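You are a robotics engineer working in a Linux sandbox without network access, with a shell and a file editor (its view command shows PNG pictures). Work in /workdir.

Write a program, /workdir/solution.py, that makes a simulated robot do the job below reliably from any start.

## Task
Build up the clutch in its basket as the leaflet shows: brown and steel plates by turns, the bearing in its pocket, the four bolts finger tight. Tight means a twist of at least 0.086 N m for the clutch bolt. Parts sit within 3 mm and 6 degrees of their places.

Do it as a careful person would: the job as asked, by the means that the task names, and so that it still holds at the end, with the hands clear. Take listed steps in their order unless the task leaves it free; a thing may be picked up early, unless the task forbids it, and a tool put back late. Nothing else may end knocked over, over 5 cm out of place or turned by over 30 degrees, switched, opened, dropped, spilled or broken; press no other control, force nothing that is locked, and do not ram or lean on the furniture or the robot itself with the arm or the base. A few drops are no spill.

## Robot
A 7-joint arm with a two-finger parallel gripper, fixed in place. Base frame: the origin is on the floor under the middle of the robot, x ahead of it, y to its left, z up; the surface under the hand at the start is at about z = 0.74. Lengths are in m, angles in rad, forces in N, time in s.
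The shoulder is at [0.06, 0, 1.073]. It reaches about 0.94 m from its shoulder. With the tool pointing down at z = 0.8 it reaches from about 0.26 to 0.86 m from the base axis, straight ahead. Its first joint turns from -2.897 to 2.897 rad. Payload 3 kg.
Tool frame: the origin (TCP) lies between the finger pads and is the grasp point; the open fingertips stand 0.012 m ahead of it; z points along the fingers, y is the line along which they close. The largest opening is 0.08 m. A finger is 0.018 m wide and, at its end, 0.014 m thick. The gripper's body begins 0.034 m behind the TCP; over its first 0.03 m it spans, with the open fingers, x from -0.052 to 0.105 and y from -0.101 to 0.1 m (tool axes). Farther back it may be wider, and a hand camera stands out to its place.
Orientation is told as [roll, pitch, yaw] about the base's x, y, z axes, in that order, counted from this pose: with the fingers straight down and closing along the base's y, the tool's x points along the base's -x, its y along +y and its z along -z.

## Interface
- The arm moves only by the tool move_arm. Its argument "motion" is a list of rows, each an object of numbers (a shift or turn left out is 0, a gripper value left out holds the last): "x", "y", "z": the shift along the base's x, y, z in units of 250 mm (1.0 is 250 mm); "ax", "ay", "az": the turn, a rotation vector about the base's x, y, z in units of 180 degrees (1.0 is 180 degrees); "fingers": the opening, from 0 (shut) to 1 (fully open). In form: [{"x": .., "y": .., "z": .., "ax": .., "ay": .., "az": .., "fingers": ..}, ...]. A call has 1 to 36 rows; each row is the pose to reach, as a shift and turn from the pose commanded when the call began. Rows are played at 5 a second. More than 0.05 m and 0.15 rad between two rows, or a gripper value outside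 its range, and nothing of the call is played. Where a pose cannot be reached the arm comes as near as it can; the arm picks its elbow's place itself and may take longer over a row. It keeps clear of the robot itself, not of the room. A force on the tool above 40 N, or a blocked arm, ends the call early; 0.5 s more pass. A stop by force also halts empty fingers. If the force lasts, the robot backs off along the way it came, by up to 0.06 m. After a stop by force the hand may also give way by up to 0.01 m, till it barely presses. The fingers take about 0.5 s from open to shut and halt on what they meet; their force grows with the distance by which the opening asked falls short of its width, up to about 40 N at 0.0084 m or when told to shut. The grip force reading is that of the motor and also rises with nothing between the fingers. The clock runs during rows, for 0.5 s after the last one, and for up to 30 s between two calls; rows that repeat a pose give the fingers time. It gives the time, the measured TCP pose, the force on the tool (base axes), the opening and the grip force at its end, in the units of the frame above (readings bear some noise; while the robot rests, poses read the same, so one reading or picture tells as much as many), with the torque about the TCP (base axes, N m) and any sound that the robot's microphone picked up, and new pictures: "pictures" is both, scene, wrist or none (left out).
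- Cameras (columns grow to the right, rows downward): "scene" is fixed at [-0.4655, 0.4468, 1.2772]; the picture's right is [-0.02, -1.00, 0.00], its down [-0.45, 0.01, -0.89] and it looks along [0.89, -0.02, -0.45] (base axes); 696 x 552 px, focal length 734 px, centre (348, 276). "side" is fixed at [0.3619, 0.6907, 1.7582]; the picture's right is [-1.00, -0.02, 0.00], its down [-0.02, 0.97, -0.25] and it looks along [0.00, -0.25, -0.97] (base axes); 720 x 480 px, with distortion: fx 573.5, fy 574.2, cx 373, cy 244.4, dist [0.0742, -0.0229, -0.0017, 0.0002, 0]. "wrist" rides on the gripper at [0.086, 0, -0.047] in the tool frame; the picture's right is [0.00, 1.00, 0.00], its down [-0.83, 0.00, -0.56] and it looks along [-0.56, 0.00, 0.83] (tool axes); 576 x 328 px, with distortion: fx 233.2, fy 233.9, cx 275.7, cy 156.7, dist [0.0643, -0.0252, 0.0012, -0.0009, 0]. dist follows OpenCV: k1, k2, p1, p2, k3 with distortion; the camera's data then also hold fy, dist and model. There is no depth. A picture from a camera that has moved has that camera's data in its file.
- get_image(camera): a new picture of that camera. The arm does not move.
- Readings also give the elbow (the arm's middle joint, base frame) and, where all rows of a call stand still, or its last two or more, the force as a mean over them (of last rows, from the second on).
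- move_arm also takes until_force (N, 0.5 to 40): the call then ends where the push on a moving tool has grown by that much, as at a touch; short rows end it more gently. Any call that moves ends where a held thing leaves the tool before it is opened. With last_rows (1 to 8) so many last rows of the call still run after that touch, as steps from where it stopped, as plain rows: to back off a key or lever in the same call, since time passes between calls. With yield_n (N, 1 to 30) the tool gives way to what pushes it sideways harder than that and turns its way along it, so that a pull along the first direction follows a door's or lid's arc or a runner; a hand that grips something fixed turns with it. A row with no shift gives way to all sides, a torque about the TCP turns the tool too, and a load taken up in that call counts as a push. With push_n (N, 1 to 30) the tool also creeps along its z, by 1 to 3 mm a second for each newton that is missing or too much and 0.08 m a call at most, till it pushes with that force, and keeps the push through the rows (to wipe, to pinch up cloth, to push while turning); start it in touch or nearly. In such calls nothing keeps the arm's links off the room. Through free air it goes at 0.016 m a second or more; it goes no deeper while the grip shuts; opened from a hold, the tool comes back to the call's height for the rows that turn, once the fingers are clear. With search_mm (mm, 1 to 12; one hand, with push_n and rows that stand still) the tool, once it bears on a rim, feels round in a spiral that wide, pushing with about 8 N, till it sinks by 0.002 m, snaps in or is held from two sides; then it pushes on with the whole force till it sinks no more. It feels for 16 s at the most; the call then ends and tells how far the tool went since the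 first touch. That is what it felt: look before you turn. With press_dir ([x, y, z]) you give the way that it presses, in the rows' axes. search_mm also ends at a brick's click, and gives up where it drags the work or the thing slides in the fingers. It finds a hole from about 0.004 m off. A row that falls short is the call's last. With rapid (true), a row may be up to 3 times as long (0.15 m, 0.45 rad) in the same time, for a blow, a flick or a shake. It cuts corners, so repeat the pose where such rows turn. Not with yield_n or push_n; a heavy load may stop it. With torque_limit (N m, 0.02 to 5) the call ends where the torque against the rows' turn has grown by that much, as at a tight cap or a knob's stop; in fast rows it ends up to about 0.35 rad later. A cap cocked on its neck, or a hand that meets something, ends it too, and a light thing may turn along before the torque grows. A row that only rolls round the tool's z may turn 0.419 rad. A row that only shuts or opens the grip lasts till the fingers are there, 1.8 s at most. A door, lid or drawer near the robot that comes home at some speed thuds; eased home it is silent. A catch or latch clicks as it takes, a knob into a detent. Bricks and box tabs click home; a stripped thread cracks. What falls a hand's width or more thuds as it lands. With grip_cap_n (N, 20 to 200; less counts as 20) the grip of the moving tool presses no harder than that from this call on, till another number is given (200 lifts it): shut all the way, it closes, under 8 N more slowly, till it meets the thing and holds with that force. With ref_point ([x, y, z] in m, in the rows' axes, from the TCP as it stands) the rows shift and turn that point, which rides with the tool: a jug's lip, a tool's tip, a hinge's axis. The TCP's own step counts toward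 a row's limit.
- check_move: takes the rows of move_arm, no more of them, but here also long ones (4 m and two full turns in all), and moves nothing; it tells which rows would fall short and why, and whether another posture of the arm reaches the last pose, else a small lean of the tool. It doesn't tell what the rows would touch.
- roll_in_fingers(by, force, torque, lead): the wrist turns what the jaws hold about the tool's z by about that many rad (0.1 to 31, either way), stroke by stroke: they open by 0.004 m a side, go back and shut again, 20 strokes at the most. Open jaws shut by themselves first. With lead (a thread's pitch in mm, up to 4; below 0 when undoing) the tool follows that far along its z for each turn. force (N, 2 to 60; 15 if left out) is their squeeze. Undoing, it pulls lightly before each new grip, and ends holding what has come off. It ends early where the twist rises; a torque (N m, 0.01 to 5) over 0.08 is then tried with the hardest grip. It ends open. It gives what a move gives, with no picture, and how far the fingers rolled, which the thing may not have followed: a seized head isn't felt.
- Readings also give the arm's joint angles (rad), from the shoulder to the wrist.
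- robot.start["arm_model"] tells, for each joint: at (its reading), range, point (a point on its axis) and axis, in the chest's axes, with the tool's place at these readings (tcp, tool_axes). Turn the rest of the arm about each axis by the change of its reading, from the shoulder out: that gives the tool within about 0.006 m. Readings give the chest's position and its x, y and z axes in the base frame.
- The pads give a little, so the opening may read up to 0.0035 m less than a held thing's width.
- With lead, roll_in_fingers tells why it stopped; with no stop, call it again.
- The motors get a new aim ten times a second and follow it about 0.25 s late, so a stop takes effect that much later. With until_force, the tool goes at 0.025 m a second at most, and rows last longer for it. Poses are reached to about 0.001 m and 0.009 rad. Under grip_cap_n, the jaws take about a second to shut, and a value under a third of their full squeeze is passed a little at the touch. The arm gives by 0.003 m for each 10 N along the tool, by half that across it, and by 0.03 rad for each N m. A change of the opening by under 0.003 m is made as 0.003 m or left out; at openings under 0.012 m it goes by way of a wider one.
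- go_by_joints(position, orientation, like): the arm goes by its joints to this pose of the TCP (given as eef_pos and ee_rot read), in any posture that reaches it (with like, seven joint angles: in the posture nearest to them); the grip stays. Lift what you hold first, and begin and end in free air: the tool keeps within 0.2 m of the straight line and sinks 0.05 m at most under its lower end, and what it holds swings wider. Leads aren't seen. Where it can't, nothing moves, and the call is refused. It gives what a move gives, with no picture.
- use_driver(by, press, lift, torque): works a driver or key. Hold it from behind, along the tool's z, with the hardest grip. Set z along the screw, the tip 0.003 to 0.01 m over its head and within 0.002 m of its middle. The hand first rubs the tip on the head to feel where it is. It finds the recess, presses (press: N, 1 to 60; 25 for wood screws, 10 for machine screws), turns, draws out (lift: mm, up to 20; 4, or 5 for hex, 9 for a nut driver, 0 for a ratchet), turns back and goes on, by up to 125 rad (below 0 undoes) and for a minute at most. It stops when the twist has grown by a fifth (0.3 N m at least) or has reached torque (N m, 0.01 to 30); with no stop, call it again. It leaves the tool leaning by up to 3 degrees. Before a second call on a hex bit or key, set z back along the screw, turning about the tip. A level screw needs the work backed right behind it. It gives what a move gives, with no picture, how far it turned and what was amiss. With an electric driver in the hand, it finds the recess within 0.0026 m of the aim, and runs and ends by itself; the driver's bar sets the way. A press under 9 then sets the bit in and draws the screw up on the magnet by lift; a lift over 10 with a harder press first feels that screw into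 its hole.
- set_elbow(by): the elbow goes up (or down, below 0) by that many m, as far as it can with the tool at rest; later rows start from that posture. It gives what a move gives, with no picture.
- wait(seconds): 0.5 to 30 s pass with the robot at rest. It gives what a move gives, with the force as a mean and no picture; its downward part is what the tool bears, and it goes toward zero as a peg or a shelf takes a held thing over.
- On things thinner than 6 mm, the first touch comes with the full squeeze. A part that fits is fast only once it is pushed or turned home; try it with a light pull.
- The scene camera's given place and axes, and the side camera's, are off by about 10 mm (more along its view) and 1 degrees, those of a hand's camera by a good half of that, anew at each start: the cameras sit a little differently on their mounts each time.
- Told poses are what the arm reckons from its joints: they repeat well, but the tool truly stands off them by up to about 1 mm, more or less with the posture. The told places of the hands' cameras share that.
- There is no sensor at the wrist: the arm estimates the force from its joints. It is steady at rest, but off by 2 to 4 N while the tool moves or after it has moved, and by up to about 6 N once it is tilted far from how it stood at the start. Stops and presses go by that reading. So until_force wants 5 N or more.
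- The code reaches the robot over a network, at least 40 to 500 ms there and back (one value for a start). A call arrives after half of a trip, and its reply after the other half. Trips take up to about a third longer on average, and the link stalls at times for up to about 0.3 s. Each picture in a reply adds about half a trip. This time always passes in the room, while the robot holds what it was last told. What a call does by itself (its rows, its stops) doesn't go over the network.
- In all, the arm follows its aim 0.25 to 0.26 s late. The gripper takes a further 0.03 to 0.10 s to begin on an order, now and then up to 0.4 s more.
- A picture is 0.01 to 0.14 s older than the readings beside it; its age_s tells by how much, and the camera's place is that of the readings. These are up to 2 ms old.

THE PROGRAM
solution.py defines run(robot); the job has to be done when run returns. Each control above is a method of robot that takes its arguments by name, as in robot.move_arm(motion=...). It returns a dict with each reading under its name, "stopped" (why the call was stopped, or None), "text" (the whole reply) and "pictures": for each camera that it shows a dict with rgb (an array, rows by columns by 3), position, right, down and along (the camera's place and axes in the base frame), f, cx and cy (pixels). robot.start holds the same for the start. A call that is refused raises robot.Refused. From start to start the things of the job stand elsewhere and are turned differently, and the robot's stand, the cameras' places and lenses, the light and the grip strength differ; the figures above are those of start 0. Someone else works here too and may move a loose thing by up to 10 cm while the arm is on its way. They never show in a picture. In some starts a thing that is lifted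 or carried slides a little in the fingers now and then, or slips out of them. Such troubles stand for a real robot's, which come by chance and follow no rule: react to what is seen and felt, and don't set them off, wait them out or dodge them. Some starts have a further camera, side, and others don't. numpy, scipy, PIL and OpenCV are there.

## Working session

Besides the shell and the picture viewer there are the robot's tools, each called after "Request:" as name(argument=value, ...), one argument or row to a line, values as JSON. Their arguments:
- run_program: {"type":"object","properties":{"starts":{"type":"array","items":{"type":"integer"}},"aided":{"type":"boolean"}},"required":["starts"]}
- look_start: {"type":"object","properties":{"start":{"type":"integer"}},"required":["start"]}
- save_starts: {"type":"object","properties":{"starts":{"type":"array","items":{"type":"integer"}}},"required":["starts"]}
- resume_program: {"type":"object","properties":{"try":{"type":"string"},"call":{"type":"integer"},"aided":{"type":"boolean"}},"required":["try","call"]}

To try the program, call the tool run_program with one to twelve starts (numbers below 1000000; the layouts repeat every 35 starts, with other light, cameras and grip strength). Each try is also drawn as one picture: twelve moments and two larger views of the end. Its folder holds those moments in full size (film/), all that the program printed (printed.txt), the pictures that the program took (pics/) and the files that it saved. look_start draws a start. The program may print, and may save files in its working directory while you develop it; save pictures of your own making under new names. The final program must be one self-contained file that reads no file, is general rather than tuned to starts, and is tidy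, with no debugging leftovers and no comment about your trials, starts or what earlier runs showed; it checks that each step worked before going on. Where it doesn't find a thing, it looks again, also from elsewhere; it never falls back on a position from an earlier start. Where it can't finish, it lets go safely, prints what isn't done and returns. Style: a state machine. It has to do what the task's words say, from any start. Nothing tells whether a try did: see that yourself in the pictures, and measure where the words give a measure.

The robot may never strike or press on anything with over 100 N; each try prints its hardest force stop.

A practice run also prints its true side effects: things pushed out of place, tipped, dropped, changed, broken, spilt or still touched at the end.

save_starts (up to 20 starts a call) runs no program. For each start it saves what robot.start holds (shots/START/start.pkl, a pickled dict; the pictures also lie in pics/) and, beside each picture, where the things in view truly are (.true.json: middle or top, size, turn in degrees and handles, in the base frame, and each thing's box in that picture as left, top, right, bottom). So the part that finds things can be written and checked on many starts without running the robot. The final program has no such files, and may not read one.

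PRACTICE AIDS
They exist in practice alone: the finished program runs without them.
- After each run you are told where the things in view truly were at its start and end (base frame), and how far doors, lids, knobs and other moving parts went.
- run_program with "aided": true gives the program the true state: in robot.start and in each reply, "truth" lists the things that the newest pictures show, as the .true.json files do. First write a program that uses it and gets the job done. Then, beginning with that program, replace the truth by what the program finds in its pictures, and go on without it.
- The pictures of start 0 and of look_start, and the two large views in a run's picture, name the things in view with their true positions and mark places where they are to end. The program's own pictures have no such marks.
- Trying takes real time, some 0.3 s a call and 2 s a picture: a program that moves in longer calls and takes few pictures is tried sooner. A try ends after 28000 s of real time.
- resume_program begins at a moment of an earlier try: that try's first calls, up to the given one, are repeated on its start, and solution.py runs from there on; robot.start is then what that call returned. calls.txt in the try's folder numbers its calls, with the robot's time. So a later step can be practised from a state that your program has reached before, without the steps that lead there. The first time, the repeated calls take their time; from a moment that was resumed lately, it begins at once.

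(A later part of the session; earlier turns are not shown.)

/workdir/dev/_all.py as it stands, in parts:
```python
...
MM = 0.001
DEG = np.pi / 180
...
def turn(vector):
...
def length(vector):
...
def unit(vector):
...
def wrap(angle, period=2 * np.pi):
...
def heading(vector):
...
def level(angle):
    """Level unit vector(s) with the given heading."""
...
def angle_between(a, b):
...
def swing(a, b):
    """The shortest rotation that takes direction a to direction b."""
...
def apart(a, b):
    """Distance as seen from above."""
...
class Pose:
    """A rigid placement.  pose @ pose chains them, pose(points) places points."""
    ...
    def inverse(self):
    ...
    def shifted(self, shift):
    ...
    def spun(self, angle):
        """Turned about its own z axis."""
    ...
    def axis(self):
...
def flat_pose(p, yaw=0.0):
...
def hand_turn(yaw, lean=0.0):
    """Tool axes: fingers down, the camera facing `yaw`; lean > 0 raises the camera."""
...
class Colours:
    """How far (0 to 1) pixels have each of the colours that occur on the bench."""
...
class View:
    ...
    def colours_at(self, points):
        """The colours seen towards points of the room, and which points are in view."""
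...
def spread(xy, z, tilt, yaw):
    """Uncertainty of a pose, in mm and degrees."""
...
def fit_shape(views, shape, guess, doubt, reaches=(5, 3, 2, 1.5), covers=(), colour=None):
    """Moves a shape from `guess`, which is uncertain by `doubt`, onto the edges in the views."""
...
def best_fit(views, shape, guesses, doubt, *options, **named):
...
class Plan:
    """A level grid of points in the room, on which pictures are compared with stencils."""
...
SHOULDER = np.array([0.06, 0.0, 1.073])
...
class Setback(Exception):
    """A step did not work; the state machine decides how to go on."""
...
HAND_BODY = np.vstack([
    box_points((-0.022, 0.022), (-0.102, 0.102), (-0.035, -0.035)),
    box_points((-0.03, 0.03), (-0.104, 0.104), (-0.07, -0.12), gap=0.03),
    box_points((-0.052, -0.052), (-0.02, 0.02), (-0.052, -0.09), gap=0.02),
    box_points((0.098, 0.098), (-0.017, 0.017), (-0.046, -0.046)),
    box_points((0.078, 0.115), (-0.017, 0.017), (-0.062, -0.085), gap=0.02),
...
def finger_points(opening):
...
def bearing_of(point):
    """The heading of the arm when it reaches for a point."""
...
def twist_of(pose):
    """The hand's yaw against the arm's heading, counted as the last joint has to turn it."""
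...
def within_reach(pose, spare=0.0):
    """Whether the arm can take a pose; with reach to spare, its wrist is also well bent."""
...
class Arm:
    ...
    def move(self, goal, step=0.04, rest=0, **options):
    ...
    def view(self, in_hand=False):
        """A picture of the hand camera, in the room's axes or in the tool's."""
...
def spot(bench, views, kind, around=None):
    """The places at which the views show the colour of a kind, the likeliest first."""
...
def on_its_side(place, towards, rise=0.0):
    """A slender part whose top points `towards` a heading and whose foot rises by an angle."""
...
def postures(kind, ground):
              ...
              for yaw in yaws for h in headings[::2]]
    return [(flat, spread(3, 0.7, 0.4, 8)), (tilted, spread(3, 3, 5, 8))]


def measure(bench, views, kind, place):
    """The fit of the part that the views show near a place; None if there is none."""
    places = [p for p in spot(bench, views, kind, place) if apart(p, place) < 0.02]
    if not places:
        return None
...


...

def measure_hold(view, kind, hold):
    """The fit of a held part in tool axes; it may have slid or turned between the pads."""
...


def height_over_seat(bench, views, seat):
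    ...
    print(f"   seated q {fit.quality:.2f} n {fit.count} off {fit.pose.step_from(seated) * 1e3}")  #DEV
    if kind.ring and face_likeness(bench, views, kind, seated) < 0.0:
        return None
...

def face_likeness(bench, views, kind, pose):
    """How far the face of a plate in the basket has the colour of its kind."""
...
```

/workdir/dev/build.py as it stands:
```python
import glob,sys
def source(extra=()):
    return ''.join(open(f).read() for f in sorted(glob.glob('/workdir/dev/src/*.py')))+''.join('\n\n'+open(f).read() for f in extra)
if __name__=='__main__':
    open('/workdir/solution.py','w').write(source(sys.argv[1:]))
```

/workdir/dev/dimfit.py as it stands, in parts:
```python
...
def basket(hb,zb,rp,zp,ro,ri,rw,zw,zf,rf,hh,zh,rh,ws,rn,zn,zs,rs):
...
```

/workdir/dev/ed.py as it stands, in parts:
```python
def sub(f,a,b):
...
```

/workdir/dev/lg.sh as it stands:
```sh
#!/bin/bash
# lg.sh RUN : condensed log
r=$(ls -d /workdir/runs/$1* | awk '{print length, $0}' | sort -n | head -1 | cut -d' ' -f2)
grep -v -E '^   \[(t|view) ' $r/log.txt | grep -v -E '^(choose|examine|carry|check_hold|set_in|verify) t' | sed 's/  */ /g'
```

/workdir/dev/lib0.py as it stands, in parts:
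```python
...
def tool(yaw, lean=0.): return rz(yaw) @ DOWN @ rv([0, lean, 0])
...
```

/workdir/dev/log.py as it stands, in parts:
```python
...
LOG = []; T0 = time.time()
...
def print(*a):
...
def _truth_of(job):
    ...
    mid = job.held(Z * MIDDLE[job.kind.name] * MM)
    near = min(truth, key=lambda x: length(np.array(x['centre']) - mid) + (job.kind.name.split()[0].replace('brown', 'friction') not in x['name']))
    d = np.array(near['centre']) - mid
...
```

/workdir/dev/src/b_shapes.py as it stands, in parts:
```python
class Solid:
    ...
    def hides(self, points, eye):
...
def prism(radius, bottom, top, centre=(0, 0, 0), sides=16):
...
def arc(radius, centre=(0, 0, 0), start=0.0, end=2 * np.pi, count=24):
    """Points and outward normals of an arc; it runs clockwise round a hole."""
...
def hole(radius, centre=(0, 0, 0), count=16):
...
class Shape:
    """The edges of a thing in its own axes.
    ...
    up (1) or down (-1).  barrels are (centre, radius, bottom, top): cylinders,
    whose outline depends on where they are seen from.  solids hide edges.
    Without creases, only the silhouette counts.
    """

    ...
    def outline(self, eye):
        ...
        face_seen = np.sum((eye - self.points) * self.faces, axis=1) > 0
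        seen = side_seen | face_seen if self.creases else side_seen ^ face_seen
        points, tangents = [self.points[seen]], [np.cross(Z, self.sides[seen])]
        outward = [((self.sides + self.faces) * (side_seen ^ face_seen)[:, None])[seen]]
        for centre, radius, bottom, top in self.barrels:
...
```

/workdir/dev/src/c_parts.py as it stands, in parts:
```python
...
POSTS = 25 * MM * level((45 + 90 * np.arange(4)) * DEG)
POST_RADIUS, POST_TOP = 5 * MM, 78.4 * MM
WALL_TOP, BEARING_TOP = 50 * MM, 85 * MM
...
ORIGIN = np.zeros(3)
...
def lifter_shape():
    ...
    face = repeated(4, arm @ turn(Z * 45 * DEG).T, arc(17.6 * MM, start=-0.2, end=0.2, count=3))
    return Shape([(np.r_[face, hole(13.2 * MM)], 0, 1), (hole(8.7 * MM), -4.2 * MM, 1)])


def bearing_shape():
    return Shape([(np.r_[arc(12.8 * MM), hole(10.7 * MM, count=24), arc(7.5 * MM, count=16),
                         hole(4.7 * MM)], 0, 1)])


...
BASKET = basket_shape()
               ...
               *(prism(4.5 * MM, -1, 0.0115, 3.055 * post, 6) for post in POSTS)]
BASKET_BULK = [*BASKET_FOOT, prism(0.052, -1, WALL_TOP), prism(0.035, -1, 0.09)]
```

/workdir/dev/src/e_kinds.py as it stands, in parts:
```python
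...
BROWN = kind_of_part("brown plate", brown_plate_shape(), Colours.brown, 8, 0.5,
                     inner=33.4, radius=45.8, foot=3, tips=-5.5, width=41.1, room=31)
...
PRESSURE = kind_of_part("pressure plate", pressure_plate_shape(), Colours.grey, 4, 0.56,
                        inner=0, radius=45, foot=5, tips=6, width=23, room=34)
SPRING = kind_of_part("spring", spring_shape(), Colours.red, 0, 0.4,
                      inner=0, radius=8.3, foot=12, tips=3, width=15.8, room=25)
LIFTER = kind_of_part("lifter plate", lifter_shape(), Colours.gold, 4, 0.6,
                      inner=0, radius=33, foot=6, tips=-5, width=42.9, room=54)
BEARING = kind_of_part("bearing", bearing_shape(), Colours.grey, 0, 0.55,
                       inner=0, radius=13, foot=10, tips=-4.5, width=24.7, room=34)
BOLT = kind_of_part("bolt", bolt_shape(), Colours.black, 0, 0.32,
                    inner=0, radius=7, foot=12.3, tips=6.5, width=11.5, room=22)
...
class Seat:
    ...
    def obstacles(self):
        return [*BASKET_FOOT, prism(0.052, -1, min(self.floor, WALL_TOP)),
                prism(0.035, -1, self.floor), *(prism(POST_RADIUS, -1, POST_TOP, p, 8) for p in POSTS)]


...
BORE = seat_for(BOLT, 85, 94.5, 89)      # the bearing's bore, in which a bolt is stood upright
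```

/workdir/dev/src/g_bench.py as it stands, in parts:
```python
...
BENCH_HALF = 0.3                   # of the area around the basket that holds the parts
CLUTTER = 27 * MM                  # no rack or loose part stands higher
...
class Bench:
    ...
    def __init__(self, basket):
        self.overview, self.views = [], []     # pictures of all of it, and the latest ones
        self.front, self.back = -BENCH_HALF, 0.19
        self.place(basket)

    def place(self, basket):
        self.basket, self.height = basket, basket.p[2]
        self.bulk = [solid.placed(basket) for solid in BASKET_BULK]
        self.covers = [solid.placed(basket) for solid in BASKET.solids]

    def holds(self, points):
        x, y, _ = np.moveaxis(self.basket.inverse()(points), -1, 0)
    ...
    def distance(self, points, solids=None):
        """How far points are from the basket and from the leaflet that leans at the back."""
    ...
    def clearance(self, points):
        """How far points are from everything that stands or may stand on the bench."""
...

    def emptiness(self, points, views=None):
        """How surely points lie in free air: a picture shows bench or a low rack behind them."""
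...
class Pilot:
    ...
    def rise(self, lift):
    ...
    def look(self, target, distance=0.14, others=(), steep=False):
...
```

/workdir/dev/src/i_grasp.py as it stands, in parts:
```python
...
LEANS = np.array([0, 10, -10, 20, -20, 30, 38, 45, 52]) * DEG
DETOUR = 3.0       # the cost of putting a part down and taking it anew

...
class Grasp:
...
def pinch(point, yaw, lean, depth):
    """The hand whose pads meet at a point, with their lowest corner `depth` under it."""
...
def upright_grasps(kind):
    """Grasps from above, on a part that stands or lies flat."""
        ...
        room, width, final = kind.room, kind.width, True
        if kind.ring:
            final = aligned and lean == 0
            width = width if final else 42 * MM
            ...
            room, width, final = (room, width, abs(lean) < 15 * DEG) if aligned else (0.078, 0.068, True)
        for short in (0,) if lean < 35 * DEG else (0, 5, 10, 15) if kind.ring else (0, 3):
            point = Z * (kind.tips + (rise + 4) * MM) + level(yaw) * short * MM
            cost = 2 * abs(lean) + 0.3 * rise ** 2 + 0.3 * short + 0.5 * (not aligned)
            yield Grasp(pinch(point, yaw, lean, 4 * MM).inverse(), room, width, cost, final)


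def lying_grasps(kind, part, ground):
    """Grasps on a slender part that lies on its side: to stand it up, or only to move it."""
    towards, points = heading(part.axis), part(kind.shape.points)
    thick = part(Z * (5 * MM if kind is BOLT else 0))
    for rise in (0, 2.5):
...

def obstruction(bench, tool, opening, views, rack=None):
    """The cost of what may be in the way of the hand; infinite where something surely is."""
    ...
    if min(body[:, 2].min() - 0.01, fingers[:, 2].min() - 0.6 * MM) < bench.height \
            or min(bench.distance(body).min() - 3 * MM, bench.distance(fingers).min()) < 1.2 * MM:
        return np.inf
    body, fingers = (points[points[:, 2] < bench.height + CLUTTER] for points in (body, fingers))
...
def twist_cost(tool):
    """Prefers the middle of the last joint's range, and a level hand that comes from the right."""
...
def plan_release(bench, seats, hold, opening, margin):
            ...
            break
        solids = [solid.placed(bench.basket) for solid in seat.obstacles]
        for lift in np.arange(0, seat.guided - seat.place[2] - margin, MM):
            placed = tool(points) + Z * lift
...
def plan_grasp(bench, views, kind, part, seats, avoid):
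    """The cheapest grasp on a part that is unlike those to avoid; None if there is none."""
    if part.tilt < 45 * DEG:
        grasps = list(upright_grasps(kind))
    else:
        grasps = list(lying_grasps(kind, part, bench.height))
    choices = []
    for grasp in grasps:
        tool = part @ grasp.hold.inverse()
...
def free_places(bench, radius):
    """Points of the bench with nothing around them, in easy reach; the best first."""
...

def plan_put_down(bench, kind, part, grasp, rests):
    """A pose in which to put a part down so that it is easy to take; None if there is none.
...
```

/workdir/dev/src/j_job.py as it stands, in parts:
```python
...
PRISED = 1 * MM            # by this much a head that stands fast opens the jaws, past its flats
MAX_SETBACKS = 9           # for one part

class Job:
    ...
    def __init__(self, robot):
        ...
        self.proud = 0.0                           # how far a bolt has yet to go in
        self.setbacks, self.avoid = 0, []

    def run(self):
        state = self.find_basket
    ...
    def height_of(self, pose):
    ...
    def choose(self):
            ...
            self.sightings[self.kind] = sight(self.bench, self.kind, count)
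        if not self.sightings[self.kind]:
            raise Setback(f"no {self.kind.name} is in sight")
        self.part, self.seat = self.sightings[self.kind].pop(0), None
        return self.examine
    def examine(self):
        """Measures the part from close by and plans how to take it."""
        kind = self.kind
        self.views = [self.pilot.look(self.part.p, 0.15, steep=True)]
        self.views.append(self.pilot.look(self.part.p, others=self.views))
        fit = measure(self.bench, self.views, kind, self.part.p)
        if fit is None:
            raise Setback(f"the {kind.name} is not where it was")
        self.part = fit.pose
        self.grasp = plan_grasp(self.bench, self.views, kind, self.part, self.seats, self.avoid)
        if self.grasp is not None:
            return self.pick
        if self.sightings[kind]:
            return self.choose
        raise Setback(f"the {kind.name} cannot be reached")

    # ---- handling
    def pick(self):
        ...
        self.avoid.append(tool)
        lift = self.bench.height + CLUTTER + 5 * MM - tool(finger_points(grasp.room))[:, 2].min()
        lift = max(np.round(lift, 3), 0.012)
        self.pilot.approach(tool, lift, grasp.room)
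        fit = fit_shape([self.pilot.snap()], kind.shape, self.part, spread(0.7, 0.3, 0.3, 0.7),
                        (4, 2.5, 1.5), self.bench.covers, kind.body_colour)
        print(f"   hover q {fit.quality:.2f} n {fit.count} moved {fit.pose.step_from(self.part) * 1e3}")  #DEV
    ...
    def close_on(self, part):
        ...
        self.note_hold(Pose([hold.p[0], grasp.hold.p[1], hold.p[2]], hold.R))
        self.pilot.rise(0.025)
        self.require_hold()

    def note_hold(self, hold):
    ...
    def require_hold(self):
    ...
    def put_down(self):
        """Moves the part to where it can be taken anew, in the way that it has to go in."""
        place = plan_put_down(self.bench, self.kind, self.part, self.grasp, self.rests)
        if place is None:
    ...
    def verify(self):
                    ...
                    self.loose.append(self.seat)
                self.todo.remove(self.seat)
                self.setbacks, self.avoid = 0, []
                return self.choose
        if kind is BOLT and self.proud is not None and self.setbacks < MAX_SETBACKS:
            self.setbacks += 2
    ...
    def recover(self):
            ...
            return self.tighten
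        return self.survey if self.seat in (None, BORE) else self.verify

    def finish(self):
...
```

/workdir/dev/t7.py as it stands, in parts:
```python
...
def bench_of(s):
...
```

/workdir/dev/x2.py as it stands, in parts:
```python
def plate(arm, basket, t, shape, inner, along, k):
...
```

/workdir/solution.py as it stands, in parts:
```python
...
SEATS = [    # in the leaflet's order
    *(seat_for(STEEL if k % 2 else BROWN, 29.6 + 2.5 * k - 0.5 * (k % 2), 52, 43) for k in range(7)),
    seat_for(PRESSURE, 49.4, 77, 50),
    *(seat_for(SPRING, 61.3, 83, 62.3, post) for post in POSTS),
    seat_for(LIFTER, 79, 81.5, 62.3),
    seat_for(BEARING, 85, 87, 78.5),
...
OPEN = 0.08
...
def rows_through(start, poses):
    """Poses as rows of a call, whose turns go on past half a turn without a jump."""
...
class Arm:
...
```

```bash
cd /workdir/dev; cat resume.py done.py ed.py st.py; head -5 ../runs/028_start72/calls.txt; ls ../runs/028_start72; for r in 72 75 80 84 85; do echo == $r; ./lg.sh 028_start$r | grep -n -m1 -A3 'measure lifter' | cut -c1-150;  done; nproc
```

```text
_run = run
def run(robot):
    r = robot.wait(seconds=0.5)
    r['pictures'] = robot.get_image(camera='wrist')['pictures']
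    class R:
        start = r
        def __getattr__(self, k): return getattr(robot, k)
    global SEATS
    _init = Job.__init__
    def init(self, robot):
        _init(self, robot); self.todo = self.todo[DONE:UNTIL]
    Job.__init__ = init
    _run(R())
DONE, UNTIL = 14, 15
def sub(f,a,b):
    f='/workdir/dev/src/'+f
    s=open(f).read(); assert s.count(a)==1,(f,a,s.count(a)); open(f,'w').write(s.replace(a,b))
import re,sys,glob,collections,numpy as np
np.set_printoptions(suppress=True,precision=2,linewidth=170)
T=collections.defaultdict(float); rows=collections.defaultdict(list); n=0; Q=collections.defaultdict(list)
for f in sorted(glob.glob('/workdir/runs/%s*/log.txt'%sys.argv[1])):
    n+=1; last=None; kind=None; cur=None
    for l in open(f):
        m=re.match(r'(\w+) t (\d+)',l)
        if m:
            if last: T[last[0]]+=int(m[2])-last[1]
            last=(m[1],int(m[2]))
        m=re.search(r'measure (.*?) q',l)
        if m: kind=m[1]
        if 'release at' in l: lean=int(re.search(r'lean (\d+)',l)[1]); cur=dict(lean=lean,s=0,f=f[-17:-8]); k=kind+(' bore' if kind=='bolt' and re.search(r'\[ *-?0\. +-?0\.',l) else '')
        if 'in hand' in l: cur['m']=np.array(re.search(r'\[(.*)\]',l)[1].split(),float); cur['q']=float(re.search(r'q (\S+)',l)[1])
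        if l.strip().startswith('part at'): rows[k].append(cur)
        if 'searched' in l: cur['s']=1
        m=re.search(r'seated q (\S+).*\[(.*)\]',l)
        if m: Q[kind].append((float(m[1]),float(m[2].split()[2])))
print({k:round(v/n) for k,v in T.items()})
for k,r in rows.items():
    m=np.array([c['m'] for c in r if 'm' in c]); q=np.array([c['q'] for c in r if 'q' in c])
    print(k,len(r),'searched',[(c['f'][-2:],c['lean']) for c in r if c['s']])
    if len(m): print('    mean',m.mean(0),'sd',m.std(0),'q',np.percentile(q,[0,5,50]))
for k,r in Q.items():
    r=np.array(r); print('seated',k,len(r),'q',np.percentile(r[:,0],[0,5,25,50]),'z',np.percentile(r[:,1],[0,5,50,95,100]))
1 4.0 s move_arm
2 4.4 s get_image
3 9.2 s move_arm
4 9.6 s get_image
5 14.4 s move_arm
calls.txt
film
film.png
log.pkl
log.txt
pics
printed.txt
solution.py
== 72
175: measure lifter plate q 0.91 at [-131.56 113.85 16.39] tilt 0.1
176- measure lifter plate q 0.89 at [-131.63 113.04 15.88] tilt 0.2
177- grasp cost 0.89 own 0.85 final True twist 28 lean 10 r 461 yaw 54 room 78 obstruction 0.00 tips 10.8
178-pick t 612
== 75
176: measure lifter plate q 0.78 at [-169.74 107.99 15.19] tilt 17.5
177- measure lifter plate q 0.88 at [-170.05 108.17 15.55] tilt 17.8
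178- grasp cost 1.03 own 0.35 final True twist -25 lean 9 r 421 yaw 2 room 54 obstruction 0.00 tips 6.2
179-pick t 637
== 80
189: measure lifter plate q 0.88 at [-185.01 104.28 12.65] tilt 14.8
190- measure lifter plate q 0.90 at [-185.57 103.7 13.42] tilt 14.8
191- grasp cost 0.53 own 0.35 final True twist -29 lean 5 r 543 yaw 4 room 54 obstruction 0.00 tips 9.1
192-pick t 675
== 84
180: measure lifter plate q 0.89 at [-154.67 105.99 15.87] tilt 0.2
181- measure lifter plate q 0.85 at [-154.96 106.05 15.61] tilt 0.0
182- grasp cost 0.47 own 0.35 final True twist 72 lean 10 r 463 yaw 90 room 54 obstruction 0.00 tips 10.6
183-pick t 518
== 85
186: measure lifter plate q 0.89 at [-126.63 122.05 13.77] tilt 13.6
187- measure lifter plate q 0.88 at [-126.85 121.82 14.49] tilt 14.1
188- grasp cost 0.19 own 0.00 final True twist -27 lean 14 r 560 yaw -6 room 54 obstruction 0.00 tips 2.1
189-pick t 585
2
```

```bash
cd /workdir/dev; cp -r src src_028; cat > e1.py <<'E'
from ed import sub
# shapes
sub('b_shapes.py','''    whose outline depends on where they are seen from.  solids hide edges.
    Without creases, only the silhouette counts.
''','''    whose outline depends on where they are seen from.  solids hide edges.
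    Without creases, only the silhouette counts; without barrels, only faces do.
''')
sub('b_shapes.py','''        seen = side_seen | face_seen if self.creases else side_seen ^ face_seen
''','''        seen = side_seen | face_seen if self.creases else side_seen ^ face_seen
        seen = seen if self.barrels else face_seen
''')
sub('c_parts.py','''    return Shape([(np.r_[face, hole(13.2 * MM)], 0, 1), (hole(8.7 * MM), -4.2 * MM, 1)])
''','''    return Shape([(np.r_[face, hole(13.2 * MM)], 0, 1), (hole(8.7 * MM), -4.2 * MM, 1),
                  (np.r_[face, hole(8.7 * MM)], -6 * MM, -1)])
''')
sub('c_parts.py','''    return Shape([(np.r_[arc(12.8 * MM), hole(10.7 * MM, count=24), arc(7.5 * MM, count=16),
                         hole(4.7 * MM)], 0, 1)])
''','''    face = np.r_[arc(12.8 * MM), hole(10.7 * MM, count=24), arc(7.5 * MM, count=16), hole(4.7 * MM)]
    return Shape([(face, 0, 1), (face, -10 * MM, -1)])
''')
sub('c_parts.py','''BASKET_BULK = [''','''BASKET_POSTS = [prism(POST_RADIUS, -1, POST_TOP, post, 8) for post in POSTS]
BASKET_BULK = [''')
sub('e_kinds.py','''                prism(0.035, -1, self.floor), *(prism(POST_RADIUS, -1, POST_TOP, p, 8) for p in POSTS)]
''','''                prism(0.035, -1, self.floor), *BASKET_POSTS]

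    @property
    def filled(self):
        """The room that its part takes up above the basket's wall, with all that is under it."""
        top = self.place[2] + self.kind.shape.points[:, 2].max()
        if self.kind is LIFTER:
            return [prism(17.6 * MM, -1, top), *(prism(9.6 * MM, -1, top, post) for post in POSTS)]
        radius = 12 * MM if self.kind is PRESSURE else self.kind.radius
        return [prism(radius, -1, top, self.place)] if top > WALL_TOP else []
''')
sub('g_bench.py','''        self.front, self.back = -BENCH_HALF, 0.19
        self.place(basket)

    def place(self, basket):
        self.basket, self.height = basket, basket.p[2]
        self.bulk = [solid.placed(basket) for solid in BASKET_BULK]
        self.covers = [solid.placed(basket) for solid in BASKET.solids]
''','''        self.front, self.back = -BENCH_HALF, 0.19
        self.basket, self.height = basket, basket.p[2]
        self.covers = self.placed(BASKET.solids)
        self.bulk = self.placed(BASKET_BULK)                          # the clutch at its largest
        self.built = self.placed(BASKET_BULK[:-1] + BASKET_POSTS)     # and as it is now

    def placed(self, solids):
        return [solid.placed(self.basket) for solid in solids]
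''')
sub('i_grasp.py','''        solids = [solid.placed(bench.basket) for solid in seat.obstacles]
''','''        solids = bench.placed(seat.obstacles)
''')
sub('i_grasp.py','''            or min(bench.distance(body).min() - 3 * MM, bench.distance(fingers).min()) < 1.2 * MM:
''','''            or bench.distance(body).min() < 4 * MM \\
            or bench.distance(fingers, bench.built).min() < 1.2 * MM:
''')
# finding
sub('h_find.py','''    return [(flat, spread(3, 0.7, 0.4, 8)), (tilted, spread(3, 3, 5, 8))]
''','''    groups = [(flat, spread(3, 0.7, 0.4, 8)), (tilted, spread(3, 3, 5, 8))]
    if kind is LIFTER:
        over = Pose(-Z * kind.foot, turn(X * np.pi))
        groups += [([pose @ over for pose in poses], doubt) for poses, doubt in groups]
    if kind is BEARING:
        on_edge = [on_its_side(ground + Z * kind.radius + level(h) * 5 * MM, h) for h in headings[:6]]
        groups.append((on_edge, spread(4, 0.7, 1, 15)))
    return groups
''')
sub('h_find.py','''    places = [p for p in spot(bench, views, kind, place) if apart(p, place) < 0.02]
''','''    places = sorted(spot(bench, views, kind, place), key=lambda p: apart(p, place) > 0.02)
''')
sub('h_find.py','''def measure_hold(''','''def colour_clouds(bench, views, colour, size):
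    """Places on and around the basket where the views agree on a colour, the likeliest first."""
    plan = Plan(bench.basket, 0.11, 0.11, 2.5 * MM)
    points = plan.points[:, :, None] + np.outer(np.arange(1, 42) * plan.cell, Z)
    looks = [view.colours_at(points) for view in views]
    likeness = np.array([colour(colours) * seen for colours, seen in looks])
    likely = likeness.sum(axis=0) > 1.2
    likely[likely] = bench.distance(points[likely], bench.built) > 0
    seen = np.array([seen[likely] for _, seen in looks])
    for row, solid in itertools.product(range(len(views)), bench.built):
        seen[row] &= ~solid.hides(points[likely], views[row].camera.p)
    cloud = np.zeros(likely.shape)
    cloud[likely] = (np.sum(likeness[:, likely] * seen, axis=0) / (seen.sum(axis=0) + 0.5)) ** 4
    cloud = ndimage.gaussian_filter(cloud, 0.45 * size / plan.cell, mode="constant")
    peaks = (cloud == ndimage.maximum_filter(cloud, 7)) & (cloud > 0.002)
    return points[peaks][np.argsort(-cloud[peaks])]


def all_turns(kind):
    """Turns of a part, some 25 degrees apart, that look unlike each other."""
    one_sided = kind in (LIFTER, BOLT)
    yaws = np.arange(0, 360 / kind.symmetry, 22.5) * DEG if kind.symmetry else [0]
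    for tilt in np.arange(0, 181 if one_sided else 91, 22.5) * DEG:
        count = max(round(14 * np.sin(tilt)), 1)
        for k, yaw in itertools.product(range(count), yaws):
            yield turn(level(2 * np.pi * k / count) * tilt) @ turn(Z * yaw)


def find_stray(bench, views, kind):
    """The fit of a part that has fallen on or against the basket; None if there is none."""
    mark = Colours.black if kind is BEARING else kind.colour
    options = dict(covers=bench.built, colour=kind.body_colour)
    middle, doubt, fits = -Z * kind.foot / 2 * (kind is LIFTER), spread(5, 5, 12, 12), []
    for place in colour_clouds(bench, views, mark, kind.radius)[:4 if kind.radius < 20 * MM else 1]:
        guesses = [Pose(place - R @ middle, R) for R in all_turns(kind)]
        rough = best_fit(views, kind.shape, guesses, doubt, (9, 6, 4, 2.5), **options)
        fits.append(fit_shape(views, kind.shape, rough.pose, doubt, (3, 2, 1.5), **options))
        print(f"   stray {kind.name} q {fits[-1].quality:.2f} n {fits[-1].count} cloud {bench.basket.inverse()(place) * 1e3} at {bench.basket.inverse()(fits[-1].pose.p) * 1e3} tilt {fits[-1].pose.tilt / DEG:.1f}")  #DEV
    fits = [fit for fit in fits if fit.quality > 0.8 * kind.quality and fit.count > 40]
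    return max(fits, key=lambda fit: fit.quality, default=None)


def measure_hold(''')
sub('h_find.py','face_likeness(bench, views, kind, seated) < 0.0','face_likeness(bench, views, kind, seated) < 0.45')
# planning
sub('i_grasp.py','''def lying_grasps(kind, part, ground):
    """Grasps on a slender part that lies on its side: to stand it up, or only to move it."""
    towards, points = heading(part.axis), part(kind.shape.points)
''','''def lying_grasps(kind, part, floor):
    """Grasps on a slender part that lies on its side: to stand it up, or only to move it."""
    towards, points = heading(part.axis), part(kind.shape.points)
    ground = max(floor, points[:, 2].min() - MM)
''')
sub('i_grasp.py','''def obstruction(''','''def righting_lean(hold):
    """The lean of the hand at which the part that it holds is level and face up."""
    return wrap(np.arctan2(hold.axis[0], -hold.axis[2]) - 150 * DEG) + 150 * DEG


def righting_grasps(kind, part):
    """Grasps on a flat part that is on edge or face down, with which it can be tipped face up."""
    middle = -Z * kind.foot / 2
    if kind is LIFTER:        # by an arm, from which it can hang
        holds = [(part(middle + 0.88 * post), part.R @ np.cross(Z, unit(post))) for post in POSTS]
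        room, width = 28 * MM, 18.5 * MM
    else:
        holds = [(part(middle), unit(np.cross(Z, part.axis)))]
        room, width = kind.room, kind.width
    for (point, across), side, lean, depth in itertools.product(
            holds, (1, -1), np.array([-25, -20, -10, 0, 20]) * DEG, (1.8, 4, 8)):
        hand = pinch(ORIGIN, heading(side * across) - np.pi / 2, lean, depth * MM)
        hold = (Pose(point, swing(hand.R[:, 1], side * across)) @ hand).inverse() @ part
        short = max(righting_lean(hold) - MOST_LEAN, 0)
        if short < 85 * DEG:
            cost = 2 * short + 0.5 * abs(lean) + 1 / depth + 3 * abs(across[2]) + (hold.p[0] > 0.01)
            yield Grasp(hold, room, width, cost, False)


def obstruction(''')
sub('i_grasp.py','''DETOUR = 3.0 ''','''MOST_LEAN = 80 * DEG       # of a hand just above the bench
DETOUR = 3.0 ''')
sub('i_grasp.py','''    if part.tilt < 45 * DEG:
        grasps = list(upright_grasps(kind))
    else:
        grasps = list(lying_grasps(kind, part, bench.height))
    choices = []
''','''    if kind.slender and part.tilt > 45 * DEG:
        grasps = list(lying_grasps(kind, part, bench.height))
    else:
        grasps = list(upright_grasps(kind)) if part.tilt < 75 * DEG else []
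        if kind in (LIFTER, BEARING) and part.tilt > 35 * DEG:
            grasps += righting_grasps(kind, part)
    choices = []
''')
s=open('/workdir/dev/src/i_grasp.py').read()
s=s[:s.index('def plan_put_down')]+'''def places_to_put(bench, kind, part, hold, rests):
    """Poses in which a held part may be left, each with its demerit.

    Where plates lay, there is room for a plate.  What the hand cannot bring
    level is stood so that it tips face up.
    """
    lean = righting_lean(hold)
    if kind.slender and part.tilt > 45 * DEG:
        R, room = part.R, 0.02
    elif lean > 56 * DEG and kind in (LIFTER, BEARING):
        R, room = hand_turn(0, min(lean - 25 * DEG, MOST_LEAN)) @ hold.R, kind.radius + 0.012
    else:
        R, room = turn(Z * part.yaw), kind.radius + 0.008
    body = np.r_[kind.shape.points, [-Z * kind.foot]]
    height = -(body @ R.T)[:, 2].min()
    if lean > 56 * DEG and not kind.slender:
        hand = Pose(ORIGIN, R) @ hold.inverse()
        height = max(height, CLUTTER + 3 * MM - hand(HAND_BODY)[:, 2].min())
    for rank, place in enumerate(free_places(bench, room)):
        for angle in np.arange(0, 360, 45 if kind.ring else 15) * DEG:
            demerit = 0.4 * rank + kind.ring * (1 + 0.5 * abs(wrap(angle)))
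            yield demerit, Pose([*place[:2], bench.height + height], turn(Z * angle) @ R)
    for rest, angle in itertools.product(rests * kind.ring, np.arange(0, 360, 45) * DEG):
        pose = Pose(rest(Z * kind.foot), swing(part.axis, rest.axis) @ part.R)
        yield 5 * rest.tilt + 0.5 * abs(wrap(angle)), pose.spun(angle)


def plan_put_down(bench, kind, part, hold, rests):
    """A pose in which to put a part down so that it is easy to take; None if there is none.

    It should be near, and not across the basket.
    """
    least, best = np.inf, None
    for cost, pose in places_to_put(bench, kind, part, hold, rests):
        hands = [pose @ hold.inverse()]
        if kind.slender and pose.tilt > 45 * DEG:
            hands.append(pinch(pose.p, heading(pose.axis) + np.pi, -12 * DEG, 5 * MM))
            cost += 3 * twist_cost(hands[1])
        way = np.linspace(part.p, pose.p, 20)
        cost += twist_cost(hands[0]) + 5 * apart(part.p, pose.p)
        cost += 2 * (apart(way, bench.basket.p).min() < 0.06 + kind.radius / 2)
        if cost < least and all(within_reach(hand) and bench.has_room(hand(HAND_BODY))
                                for hand in hands):
            least, best = cost, pose
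    return best
'''
open('/workdir/dev/src/i_grasp.py','w').write(s)
sub('g_bench.py','''    def emptiness(''','''    def has_room(self, points):
        """Whether points keep off the basket and the leaflet, and off what is beside the bench."""
        _, y, z = np.moveaxis(self.basket.inverse()(points), -1, 0)
        beside = (np.abs(y) > BENCH_HALF + 0.05) & (z < 0.1)
        return self.distance(points).min() > 0.01 and not beside.any()

    def emptiness(''')
# job
sub('j_job.py','''        self.setbacks, self.avoid = 0, []

    def run''','''        self.astray = False                        # whether a part may have fallen on the basket
        self.setbacks, self.avoid = 0, []

    def run''')
sub('j_job.py','''        if not self.sightings[self.kind]:
            raise''','''        if not self.sightings[self.kind]:
            self.astray = True
            raise''')
sub('j_job.py','''        """Measures the part from close by and plans how to take it."""
        kind = self.kind
        self.views = [self.pilot.look(self.part.p, 0.15, steep=True)]
        self.views.append(self.pilot.look(self.part.p, others=self.views))
        fit = measure(self.bench, self.views, kind, self.part.p)
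        if fit is None:
            raise Setback(f"the {kind.name} is not where it was")
        self.part = fit.pose
        self.grasp = plan_grasp(self.bench, self.views, kind, self.part, self.seats, self.avoid)
        if self.grasp is not None:
            return self.pick
        if self.sightings[kind]:
            return self.choose
        raise Setback(f"the {kind.name} cannot be reached")
''','''        """Measures the part from close by."""
        self.views = [self.pilot.look(self.part.p, 0.15, steep=True)]
        self.views.append(self.pilot.look(self.part.p, others=self.views))
        fit = measure(self.bench, self.views, self.kind, self.part.p)
        if fit is None:
            raise Setback(f"the {self.kind.name} is not where it was")
        self.part = fit.pose
        return self.plan

    def search_basket(self):
        """Looks from all sides whether the part has fallen on or against the basket."""
        self.astray, self.views = False, []
        for _ in range(5):
            self.views.append(self.pilot.look(self.bench.basket(Z * 0.04), 0.18, self.views))
        fit = find_stray(self.bench, self.views, self.kind)
        if fit is None:
            return self.survey
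        self.part, self.seat = fit.pose, None
        for seat in self.seats:
            offset = self.bench.basket.inverse()(self.part.p) - seat.place
            if self.kind is BOLT and length(offset) < 9 * MM and self.part.tilt < 25 * DEG:
                self.seat = seat
                return self.centre_bolt if seat is BORE else self.verify
        return self.plan

    def plan(self):
        kind = self.kind
        self.grasp = plan_grasp(self.bench, self.views, kind, self.part, self.seats, self.avoid)
        if self.grasp is not None:
            return self.pick
        if self.sightings.get(kind):
            return self.choose
        raise Setback(f"the {kind.name} cannot be reached")
''')
sub('j_job.py','''        lift = self.bench.height + CLUTTER + 5 * MM - tool(finger_points(grasp.room))[:, 2].min()
        lift = max(np.round(lift, 3), 0.012)
''','''        fingers = tool(finger_points(grasp.room))
        lift = next((lift for lift in np.arange(12, 100) * MM
                     if self.bench.clearance(fingers + Z * lift).min() > 4.5 * MM), 0.1)
''')
sub('j_job.py','''(4, 2.5, 1.5), self.bench.covers, kind.body_colour)''','''(4, 2.5, 1.5), self.bench.built, kind.body_colour)''')
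sub('j_job.py','''        if kind.ring:
            self.rests.append''','''        if kind.ring and apart(self.part.p, self.bench.basket.p) > 0.12:
            self.rests.append''')
sub('j_job.py','''        self.pilot.rise(0.025)
        self.require_hold()
''','''        self.astray = True
        outward = (part.p - self.bench.basket.p) * [1, 1, 0]
        if kind.radius < 20 * MM and length(outward) < 0.045 and self.height_of(part) < POST_TOP:
            arm.move(arm.aim.shifted(unit(outward) * 8 * MM + Z * 3 * MM))     # from under the lifter
        self.pilot.rise(0.025)
        self.require_hold()
''')
sub('j_job.py','''self.kind, self.part, self.grasp, self.rests)''','''self.kind, self.part, self.grasp.hold, self.rests)''')
sub('j_job.py','''                self.todo.remove(self.seat)
                self.setbacks, self.avoid = 0, []
''','''                self.todo.remove(self.seat)
                self.bench.built += self.bench.placed(self.seat.filled)
                self.setbacks, self.avoid, self.astray = 0, [], False
''')
sub('j_job.py','''        return self.survey if self.seat in (None, BORE) else self.verify
''','''        if self.seat not in (None, BORE):
            return self.verify
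        return self.search_basket if self.astray else self.survey
''')
sub('j_job.py','MAX_SETBACKS = 9  ','MAX_SETBACKS = 12 ')
E
python3 e1.py && python3 -c "from S import *; print([len(list(all_turns(k))) for k in (BROWN,PRESSURE,SPRING,LIFTER,BEARING,BOLT)])"; cat t14.py
```

```text
[86, 172, 43, 288, 43, 72]
from t7 import *
import time,re,_all,sys
out=[]
_all.print=lambda a:out.append(a) if 'grasp' in a else None
for s in map(int,sys.argv[1:]) if sys.argv[1:] else RUNS:
    bench=bench_of(s); print(s); rests=[]
    for k in (BROWN,STEEL,PRESSURE,SPRING,LIFTER,BEARING,BOLT):
      P=sight(bench,k,sum(x.kind is k for x in SEATS))
      seats=[x for x in SEATS if x.kind is k]; seats=seats if k is SPRING else [seats[0],BORE] if k is BOLT else seats[:1]
      for p in P:
        V=sorted([v for v in bench.overview if v.shows(v.project(p.p[None]))[0]],key=lambda v:length(v.camera.p-p.p))[:3]
        t0=time.time(); g=plan_grasp(bench,V,k,p,seats,[]); dt=time.time()-t0
        x=''
        if g and not g.final:
            q=plan_put_down(bench,k,p,g,rests); x='-> '+(str((bench.basket.inverse()(q.p)[:2]*1e3).round()) if q else 'NONE')
        elif g and k.ring: rests.append(p.shifted(-p.axis*k.foot))
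        if not g or not g.final or float(out[-1].split()[2])>1.5 or dt>2:
          print('  ',k.name[:6],(bench.basket.inverse()(p.p)[:2]*1e3).round(),'t%.0f'%(p.tilt/DEG),out[-1][14:].replace('obstruction','ob') if g else 'NONE',x,'%.1fs'%dt)
```

```bash
cd /workdir/dev; cat > drop.py <<'E'
import random
_follow = Pilot.follow
RNG = None
def _tell(job, tag):
    truth = LOG[-1]['truth']
    if not truth: return
    truth = truth if isinstance(truth, list) else sum((list(v) for v in truth.values()), [])
    key = job.kind.name.split()[0].replace('brown', 'friction')
    for x in truth:
        p = job.bench.basket.inverse()(np.array(x['centre'])) * 1e3
        if key in x['name'] and (job.kind in (LIFTER, BEARING, PRESSURE) or length(p[:2]) < 120):
            print('   TRUTH', tag, x['name'], p.round(), 'tilt', x.get('tilt', 0))
def follow(self, path, opening):
    global RNG
    job = JOB
    RNG = RNG or random.Random(int(job.bench.basket.p[0] * 1e6) + SEED)
    if len(self.load) and job.seat is not None and DROPS.get(job.kind.name, 0) > 0 and self.arm.asked == job.kind.shut:
        far = [apart((p @ job.grasp.hold).p, job.bench.basket.p) for p in path]
        rows = [k for k, d in enumerate(far) if NEAR < d < FAR and k < 30]
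        if rows:
            DROPS[job.kind.name] -= 1
            k = RNG.choice(rows); arm = self.arm
            poses = (path + path[-1:] * 3)[:k + 3]
            w = arm.opening + (-0.012 if job.kind.ring else 0.012)
            motion = [dict(r, fingers=(w if n > k else job.kind.shut) / OPEN) for n, r in enumerate(rows_through(arm.aim, poses))]
            arm.call('move_arm', motion=motion)
            arm.play([arm.aim] * 5, job.kind.shut)
            print('DROP %s at %.0f mm' % (job.kind.name, far[k] * 1e3))
            job.setbacks = 0; job.avoid = []
            raise Setback('dropped for a test')
    return _follow(self, path, opening)
Pilot.follow = follow
for _name in ('verify', 'search_basket', 'examine'):
    def _wrapped(self, _f=getattr(Job, _name), _n=_name):
        kind = self.kind
        try: return _f(self)
        finally:
            if self.setbacks and kind is self.kind: _tell(self, _n)
    _wrapped.__name__ = _name
    setattr(Job, _name, _wrapped)
_choose = Job.choose
def choose(self):
    if len(SEATS) - len(self.todo) >= STOP_AT: return self.finish
    return _choose(self)
Job.choose = choose
E
echo "DROPS={'lifter plate':4,'bearing':5}; SEED=1; NEAR,FAR=0.006,0.075; STOP_AT=14" > dropcfg.py; python3 build.py log.py dropcfg.py drop.py; python3 -c "import ast;ast.parse(open('/workdir/solution.py').read())"; python3 t14.py 12 15 | tail -20
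```

```text
12
   brown  [-162.   12.] t0 2.17 own 0.00 final True twist 86 lean 0 r 533 yaw 86 room 31 ob 1.42 tips 7.3  1.2s
Traceback (most recent call last):
  File "/workdir/dev/t14.py", line 15, in <module>
    q=plan_put_down(bench,k,p,g,rests); x='-> '+(str((bench.basket.inverse()(q.p)[:2]*1e3).round()) if q else 'NONE')
  File "/workdir/dev/_all.py", line 1489, in plan_put_down
    for cost, pose in places_to_put(bench, kind, part, hold, rests):
                      ~~~~~~~~~~~~~^^^^^^^^^^^^^^^^^^^^^^^^^^^^^^^^
  File "/workdir/dev/_all.py", line 1462, in places_to_put
    lean = righting_lean(hold)
  File "/workdir/dev/_all.py", line 1331, in righting_lean
    return wrap(np.arctan2(hold.axis[0], -hold.axis[2]) - 150 * DEG) + 150 * DEG
                           ^^^^^^^^^
AttributeError: 'Grasp' object has no attribute 'axis'
```

```bash
cd /workdir/dev; sed -i 's/plan_put_down(bench,k,p,g,rests)/plan_put_down(bench,k,p,g.hold,rests)/' t14.py; python3 t14.py 12 15 1 | tail -20; cat > u4.py <<'E'
from t7 import *
import time
bench=bench_of(12); bench.views=[]
for seat in SEATS[:12]: bench.built+=bench.placed(seat.filled)
B=bench.basket
over=Pose(-Z*6*MM,turn(X*np.pi))
cases=[(LIFTER,'flipped',B@flat_pose([0.0,0.13,0.006],0.3)@over),(LIFTER,'on posts',B@flat_pose([0.01,0.005,0.0844],0.3)),
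 (LIFTER,'leaning',B@Pose([-0.075,0,0.033],turn(Y*-50*DEG))),(LIFTER,'leaning in',B@Pose([-0.075,0,0.033],turn(Y*-50*DEG))@over),
 (BEARING,'rim',B@on_its_side(np.array([0,0.13,0.013]),1.0)),(BEARING,'plate',B@Pose([0.031,0,0.0594])),(BEARING,'plate',B@Pose([0,-0.034,0.0594])),(BEARING,'lifter',B@Pose([0.01,0.005,0.089])),
 (BOLT,'plate',B@on_its_side(np.array([0.0,0.036,0.0568]),0.2,11*DEG))]
for k,name,p in cases:
    if k is BEARING and name=='rim': bench.built+=bench.placed(SEATS[12].filled)
    seats=[x for x in SEATS if x.kind is k][:1]+[BORE]*(k is BOLT)
    t=time.time(); g=plan_grasp(bench,bench.overview,k,p,seats,[]); print(k.name,name,g and (g.final,righting_lean(g.hold)/DEG),time.time()-t)
    if g and not g.final:
        q=plan_put_down(bench,k,p,g.hold,[])
        if q: h=q@g.hold.inverse(); print('    put',B.inverse()(q.p)*1e3,'tilt',q.tilt/DEG,'lowest',(q(k.shape.points)[:,2].min()-bench.height)*1e3,'lean',angle_between(h.axis,-Z)/DEG,'twist',twist_of(h)/DEG)
        else: print('    NO PLACE')
E
python3 u4.py
```

```text
12
   brown  [-162.   12.] t0 2.17 own 0.00 final True twist 86 lean 0 r 533 yaw 86 room 31 ob 1.42 tips 7.3  1.1s
   brown  [120. 222.] t0 7.10 own 3.75 final False twist 166 lean 30 r 841 yaw 180 room 31 ob 0.14 tips 11.4 -> [ -5. 207.] 0.6s
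   steel  [ 170. -165.] t7 8.76 own 5.00 final False twist 195 lean 35 r 873 yaw -175 room 26 ob 0.00 tips 2.0 -> [  -5. -230.] 0.4s
   pressu [156. -36.] t0 2.79 own 1.55 final True twist 185 lean 30 r 853 yaw -179 room 34 ob 11.50 tips 10.8  0.5s
   grasp cost 13.64 own 3.52 final False twist -38 lean 20 r 690 yaw -28 room 28 obstruction 6.97 tips 1.2
lifter plate flipped (False, np.float64(160.00000000000003)) 0.049185752868652344
    NO PLACE
   grasp cost 0.47 own 0.35 final True twist 18 lean 10 r 704 yaw 17 room 54 obstruction 0.00 tips 79.4
lifter plate on posts (np.True_, np.float64(-9.99999999999999)) 0.0892333984375
   grasp cost 2.12 own 1.83 final True twist -32 lean 33 r 614 yaw -34 room 78 obstruction 0.00 tips 1.1
lifter plate leaning (np.True_, np.float64(38.0)) 0.10483813285827637
   grasp cost 6.81 own 3.62 final False twist 158 lean 40 r 629 yaw 161 room 28 obstruction 0.00 tips 26.3
lifter plate leaning in (False, np.float64(114.87925979145702)) 0.035236358642578125
    NO PLACE
bearing rim None 0.005765438079833984
bearing plate None 0.8039419651031494
bearing plate None 0.845543622970581
   grasp cost 0.08 own 0.00 final True twist 46 lean 0 r 706 yaw 45 room 34 obstruction 0.00 tips 84.5
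bearing lifter (np.True_, np.float64(0.0)) 0.3192708492279053
   grasp cost 5.45 own 2.38 final False twist 84 lean 0 r 696 yaw 86 room 30 obstruction 0.00 tips 51.4
bolt plate (False, np.float64(233.0924306679534)) 1.193953275680542
    put [-72.   126.     8.43] tilt 101.0 lowest 0.0 lean 2.260199469727016e-15 twist -43.45750328372483Traceback (most recent call last):
  File "/workdir/dev/t14.py", line 8, in <module>
    P=sight(bench,k,sum(x.kind is k for x in SEATS))
  File "/workdir/dev/_all.py", line 1155, in sight
    fit = measure(bench, showing[:2], kind, place) if showing else None
          ~~~~~~~^^^^^^^^^^^^^^^^^^^^^^^^^^^^^^^^^
  File "/workdir/dev/_all.py", line 1140, in measure
    rough = best_fit(views, kind.shape, guesses, doubt, (7, 4, 2.5), **options)
  File "/workdir/dev/_all.py", line 498, in best_fit
    fits = [fit_shape(views, shape, guess, doubt, *options, **named) for guess in guesses]
            ~~~~~~~~~^^^^^^^^^^^^^^^^^^^^^^^^^^^^^^^^^^^^^^^^^^^^^^^
  File "/workdir/dev/_all.py", line 484, in fit_shape
    found = [find_edges(view, shape, pose, reach, covers, colour) for view in views]
             ~~~~~~~~~~^^^^^^^^^^^^^^^^^^^^^^^^^^^^^^^^^^^^^^^^^^
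  File "/workdir/dev/_all.py", line 445, in find_edges
    points, pixels, normals, bounding = seen_outline(view, shape, pose, covers)
                                        ~~~~~~~~~~~~^^^^^^^^^^^^^^^^^^^^^^^^^^^
  File "/workdir/dev/_all.py", line 437, in seen_outline
    seen = view.shows(pixels)
  File "/workdir/dev/_all.py", line 400, in shows
    return self.sample(self.clear, pixels, cv2.INTER_NEAREST) > 0
           ~~~~~~~~~~~^^^^^^^^^^^^^^^^^^^^^^^^^^^^^^^^^^^^^^^
  File "/workdir/dev/_all.py", line 396, in sample
    grid = pixels.reshape(-1, *pixels.shape[-2:]).astype(np.float32)
           ~~~~~~~~~~~~~~^^^^^^^^^^^^^^^^^^^^^^^^
ValueError: cannot reshape array of size 0 into shape (0,2)
```

```bash
cd /workdir/dev; cat > e2.py <<'E'
from ed import sub
sub('d_vision.py','''        grid = pixels.reshape(-1, *pixels.shape[-2:]).astype(np.float32)
        return cv2.remap(image, grid, None, method).reshape(pixels.shape[:-1] + image.shape[2:])
''','''        shape = pixels.shape[:-1] + image.shape[2:]
        if not pixels.size:
            return np.zeros(shape, image.dtype)
        grid = pixels.reshape(-1, *pixels.shape[-2:]).astype(np.float32)
        return cv2.remap(image, grid, None, method).reshape(shape)
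''')
sub('i_grasp.py','''        for short in (0,) if lean < 35 * DEG else (0, 5, 10, 15) if kind.ring else (0, 3):
            point = Z * (kind.tips + (rise + 4) * MM) + level(yaw) * short * MM
            cost = 2 * abs(lean) + 0.3 * rise ** 2 + 0.3 * short + 0.5 * (not aligned)
            yield Grasp(pinch(point, yaw, lean, 4 * MM).inverse(), room, width, cost, final)
''','''        shifts = (0,) if lean < 35 * DEG else (0, 5, 10, 15) if kind.ring else (0, 3)
        if kind is BEARING and lean == 0:
            shifts = 0, 4, -4, 8, -8, 11, -11
        for shift in shifts:
            point = Z * (kind.tips + (rise + 4) * MM) + level(yaw) * shift * MM
            cost = 2 * abs(lean) + 0.3 * rise ** 2 + 0.3 * abs(shift) + 0.5 * (not aligned)
            yield Grasp(pinch(point, yaw, lean, 4 * MM).inverse(), room, width, cost,
                        final and (kind.ring or abs(shift) < 5))
''')
E
python3 e2.py; cat > u5.py <<'E'
from t7 import *
for s in (12,15,1,3):
  bench=bench_of(s); B=bench.basket; print(s,B.p,apart(B.p,SHOULDER))
  for lean in (64,70,75,80):
    out=[]
    for x,y in ((-.15,0),(-.1,.1),(0,.13),(0.1,.1),(0,-.17)):
      p=B([x,y,.064]); ok=[t for t in range(-105,196,15) if within_reach(h:=Pose(p,hand_turn(bearing_of(p)+t*DEG,lean*DEG))) and bench.has_room(h(HAND_BODY))]
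      out.append(ok)
    print('  ',lean,out)
  print([ (B.inverse()(p)[:2]*1e3).round().tolist() for p in free_places(bench,0.045)])
E
python3 u5.py
```

```text
12 [0.56 0.48 0.74] 0.6958192047954648
   64 [[-105, -90, 105, 120, 135], [45, 60, 75, 90, 105, 120, 135], [90, 105, 120, 135], [105, 120], [-105]]
   70 [[-105, -90, 105, 120], [60, 75, 90, 105, 120, 135], [105, 120, 135], [105, 120], []]
   75 [[-105, -90, 105, 120], [120], [135], [120], []]
   80 [[-105, -90, 105, 120], [], [135], [], []]
[[-66.0, 117.0]]
15 [0.46 0.52 0.74] 0.6512339886579741
   64 [[-105, 90, 105, 120], [30, 45, 60, 75, 90, 105, 120, 135], [75, 90, 105, 120, 135], [105], [-105, -60]]
   70 [[-105, 90, 105, 120], [45, 60, 75, 90, 105, 120], [105, 120, 135], [105], []]
   75 [[-105, 90, 105, 120], [120], [120, 135], [], []]
   80 [[-105, 90, 105, 120, 135], [120], [], [], []]
[]
1 [0.49 0.55 0.74] 0.7005191732465708
   64 [[-105, 90, 105, 120, 135], [60, 75, 90, 105, 120, 135], [90, 105, 120, 135], [], [-105]]
   70 [[-105, 90, 105, 120], [60, 75, 90, 105, 120, 135], [105, 120, 135], [], []]
   75 [[-105, 90, 105, 120], [120], [120, 135], [], []]
   80 [[-105, 90, 105, 120], [120], [135], [], []]
[]
3 [0.31 0.45 0.74] 0.5135204505301478
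   64 [[75, 90, 105, 120], [30, 45, 60, 75, 90, 105, 120], [-15, 15, 30, 45, 60, 75, 90, 105, 120, 135], [60, 75, 90, 105], [-105, -60, -45, -30, -15, 0, 15]]
   70 [[75, 90, 105, 120, 135], [30, 45, 60, 75, 90, 105, 120], [30, 90, 105, 120], [60, 75, 90, 105], [-30, -15, 15]]
   75 [[75, 90, 105, 120, 135], [105, 120, 135], [120], [105], []]
   80 [[75, 90, 105, 120, 135], [105, 120, 135], [120], [], []]
[[6.0, 120.0]]
```

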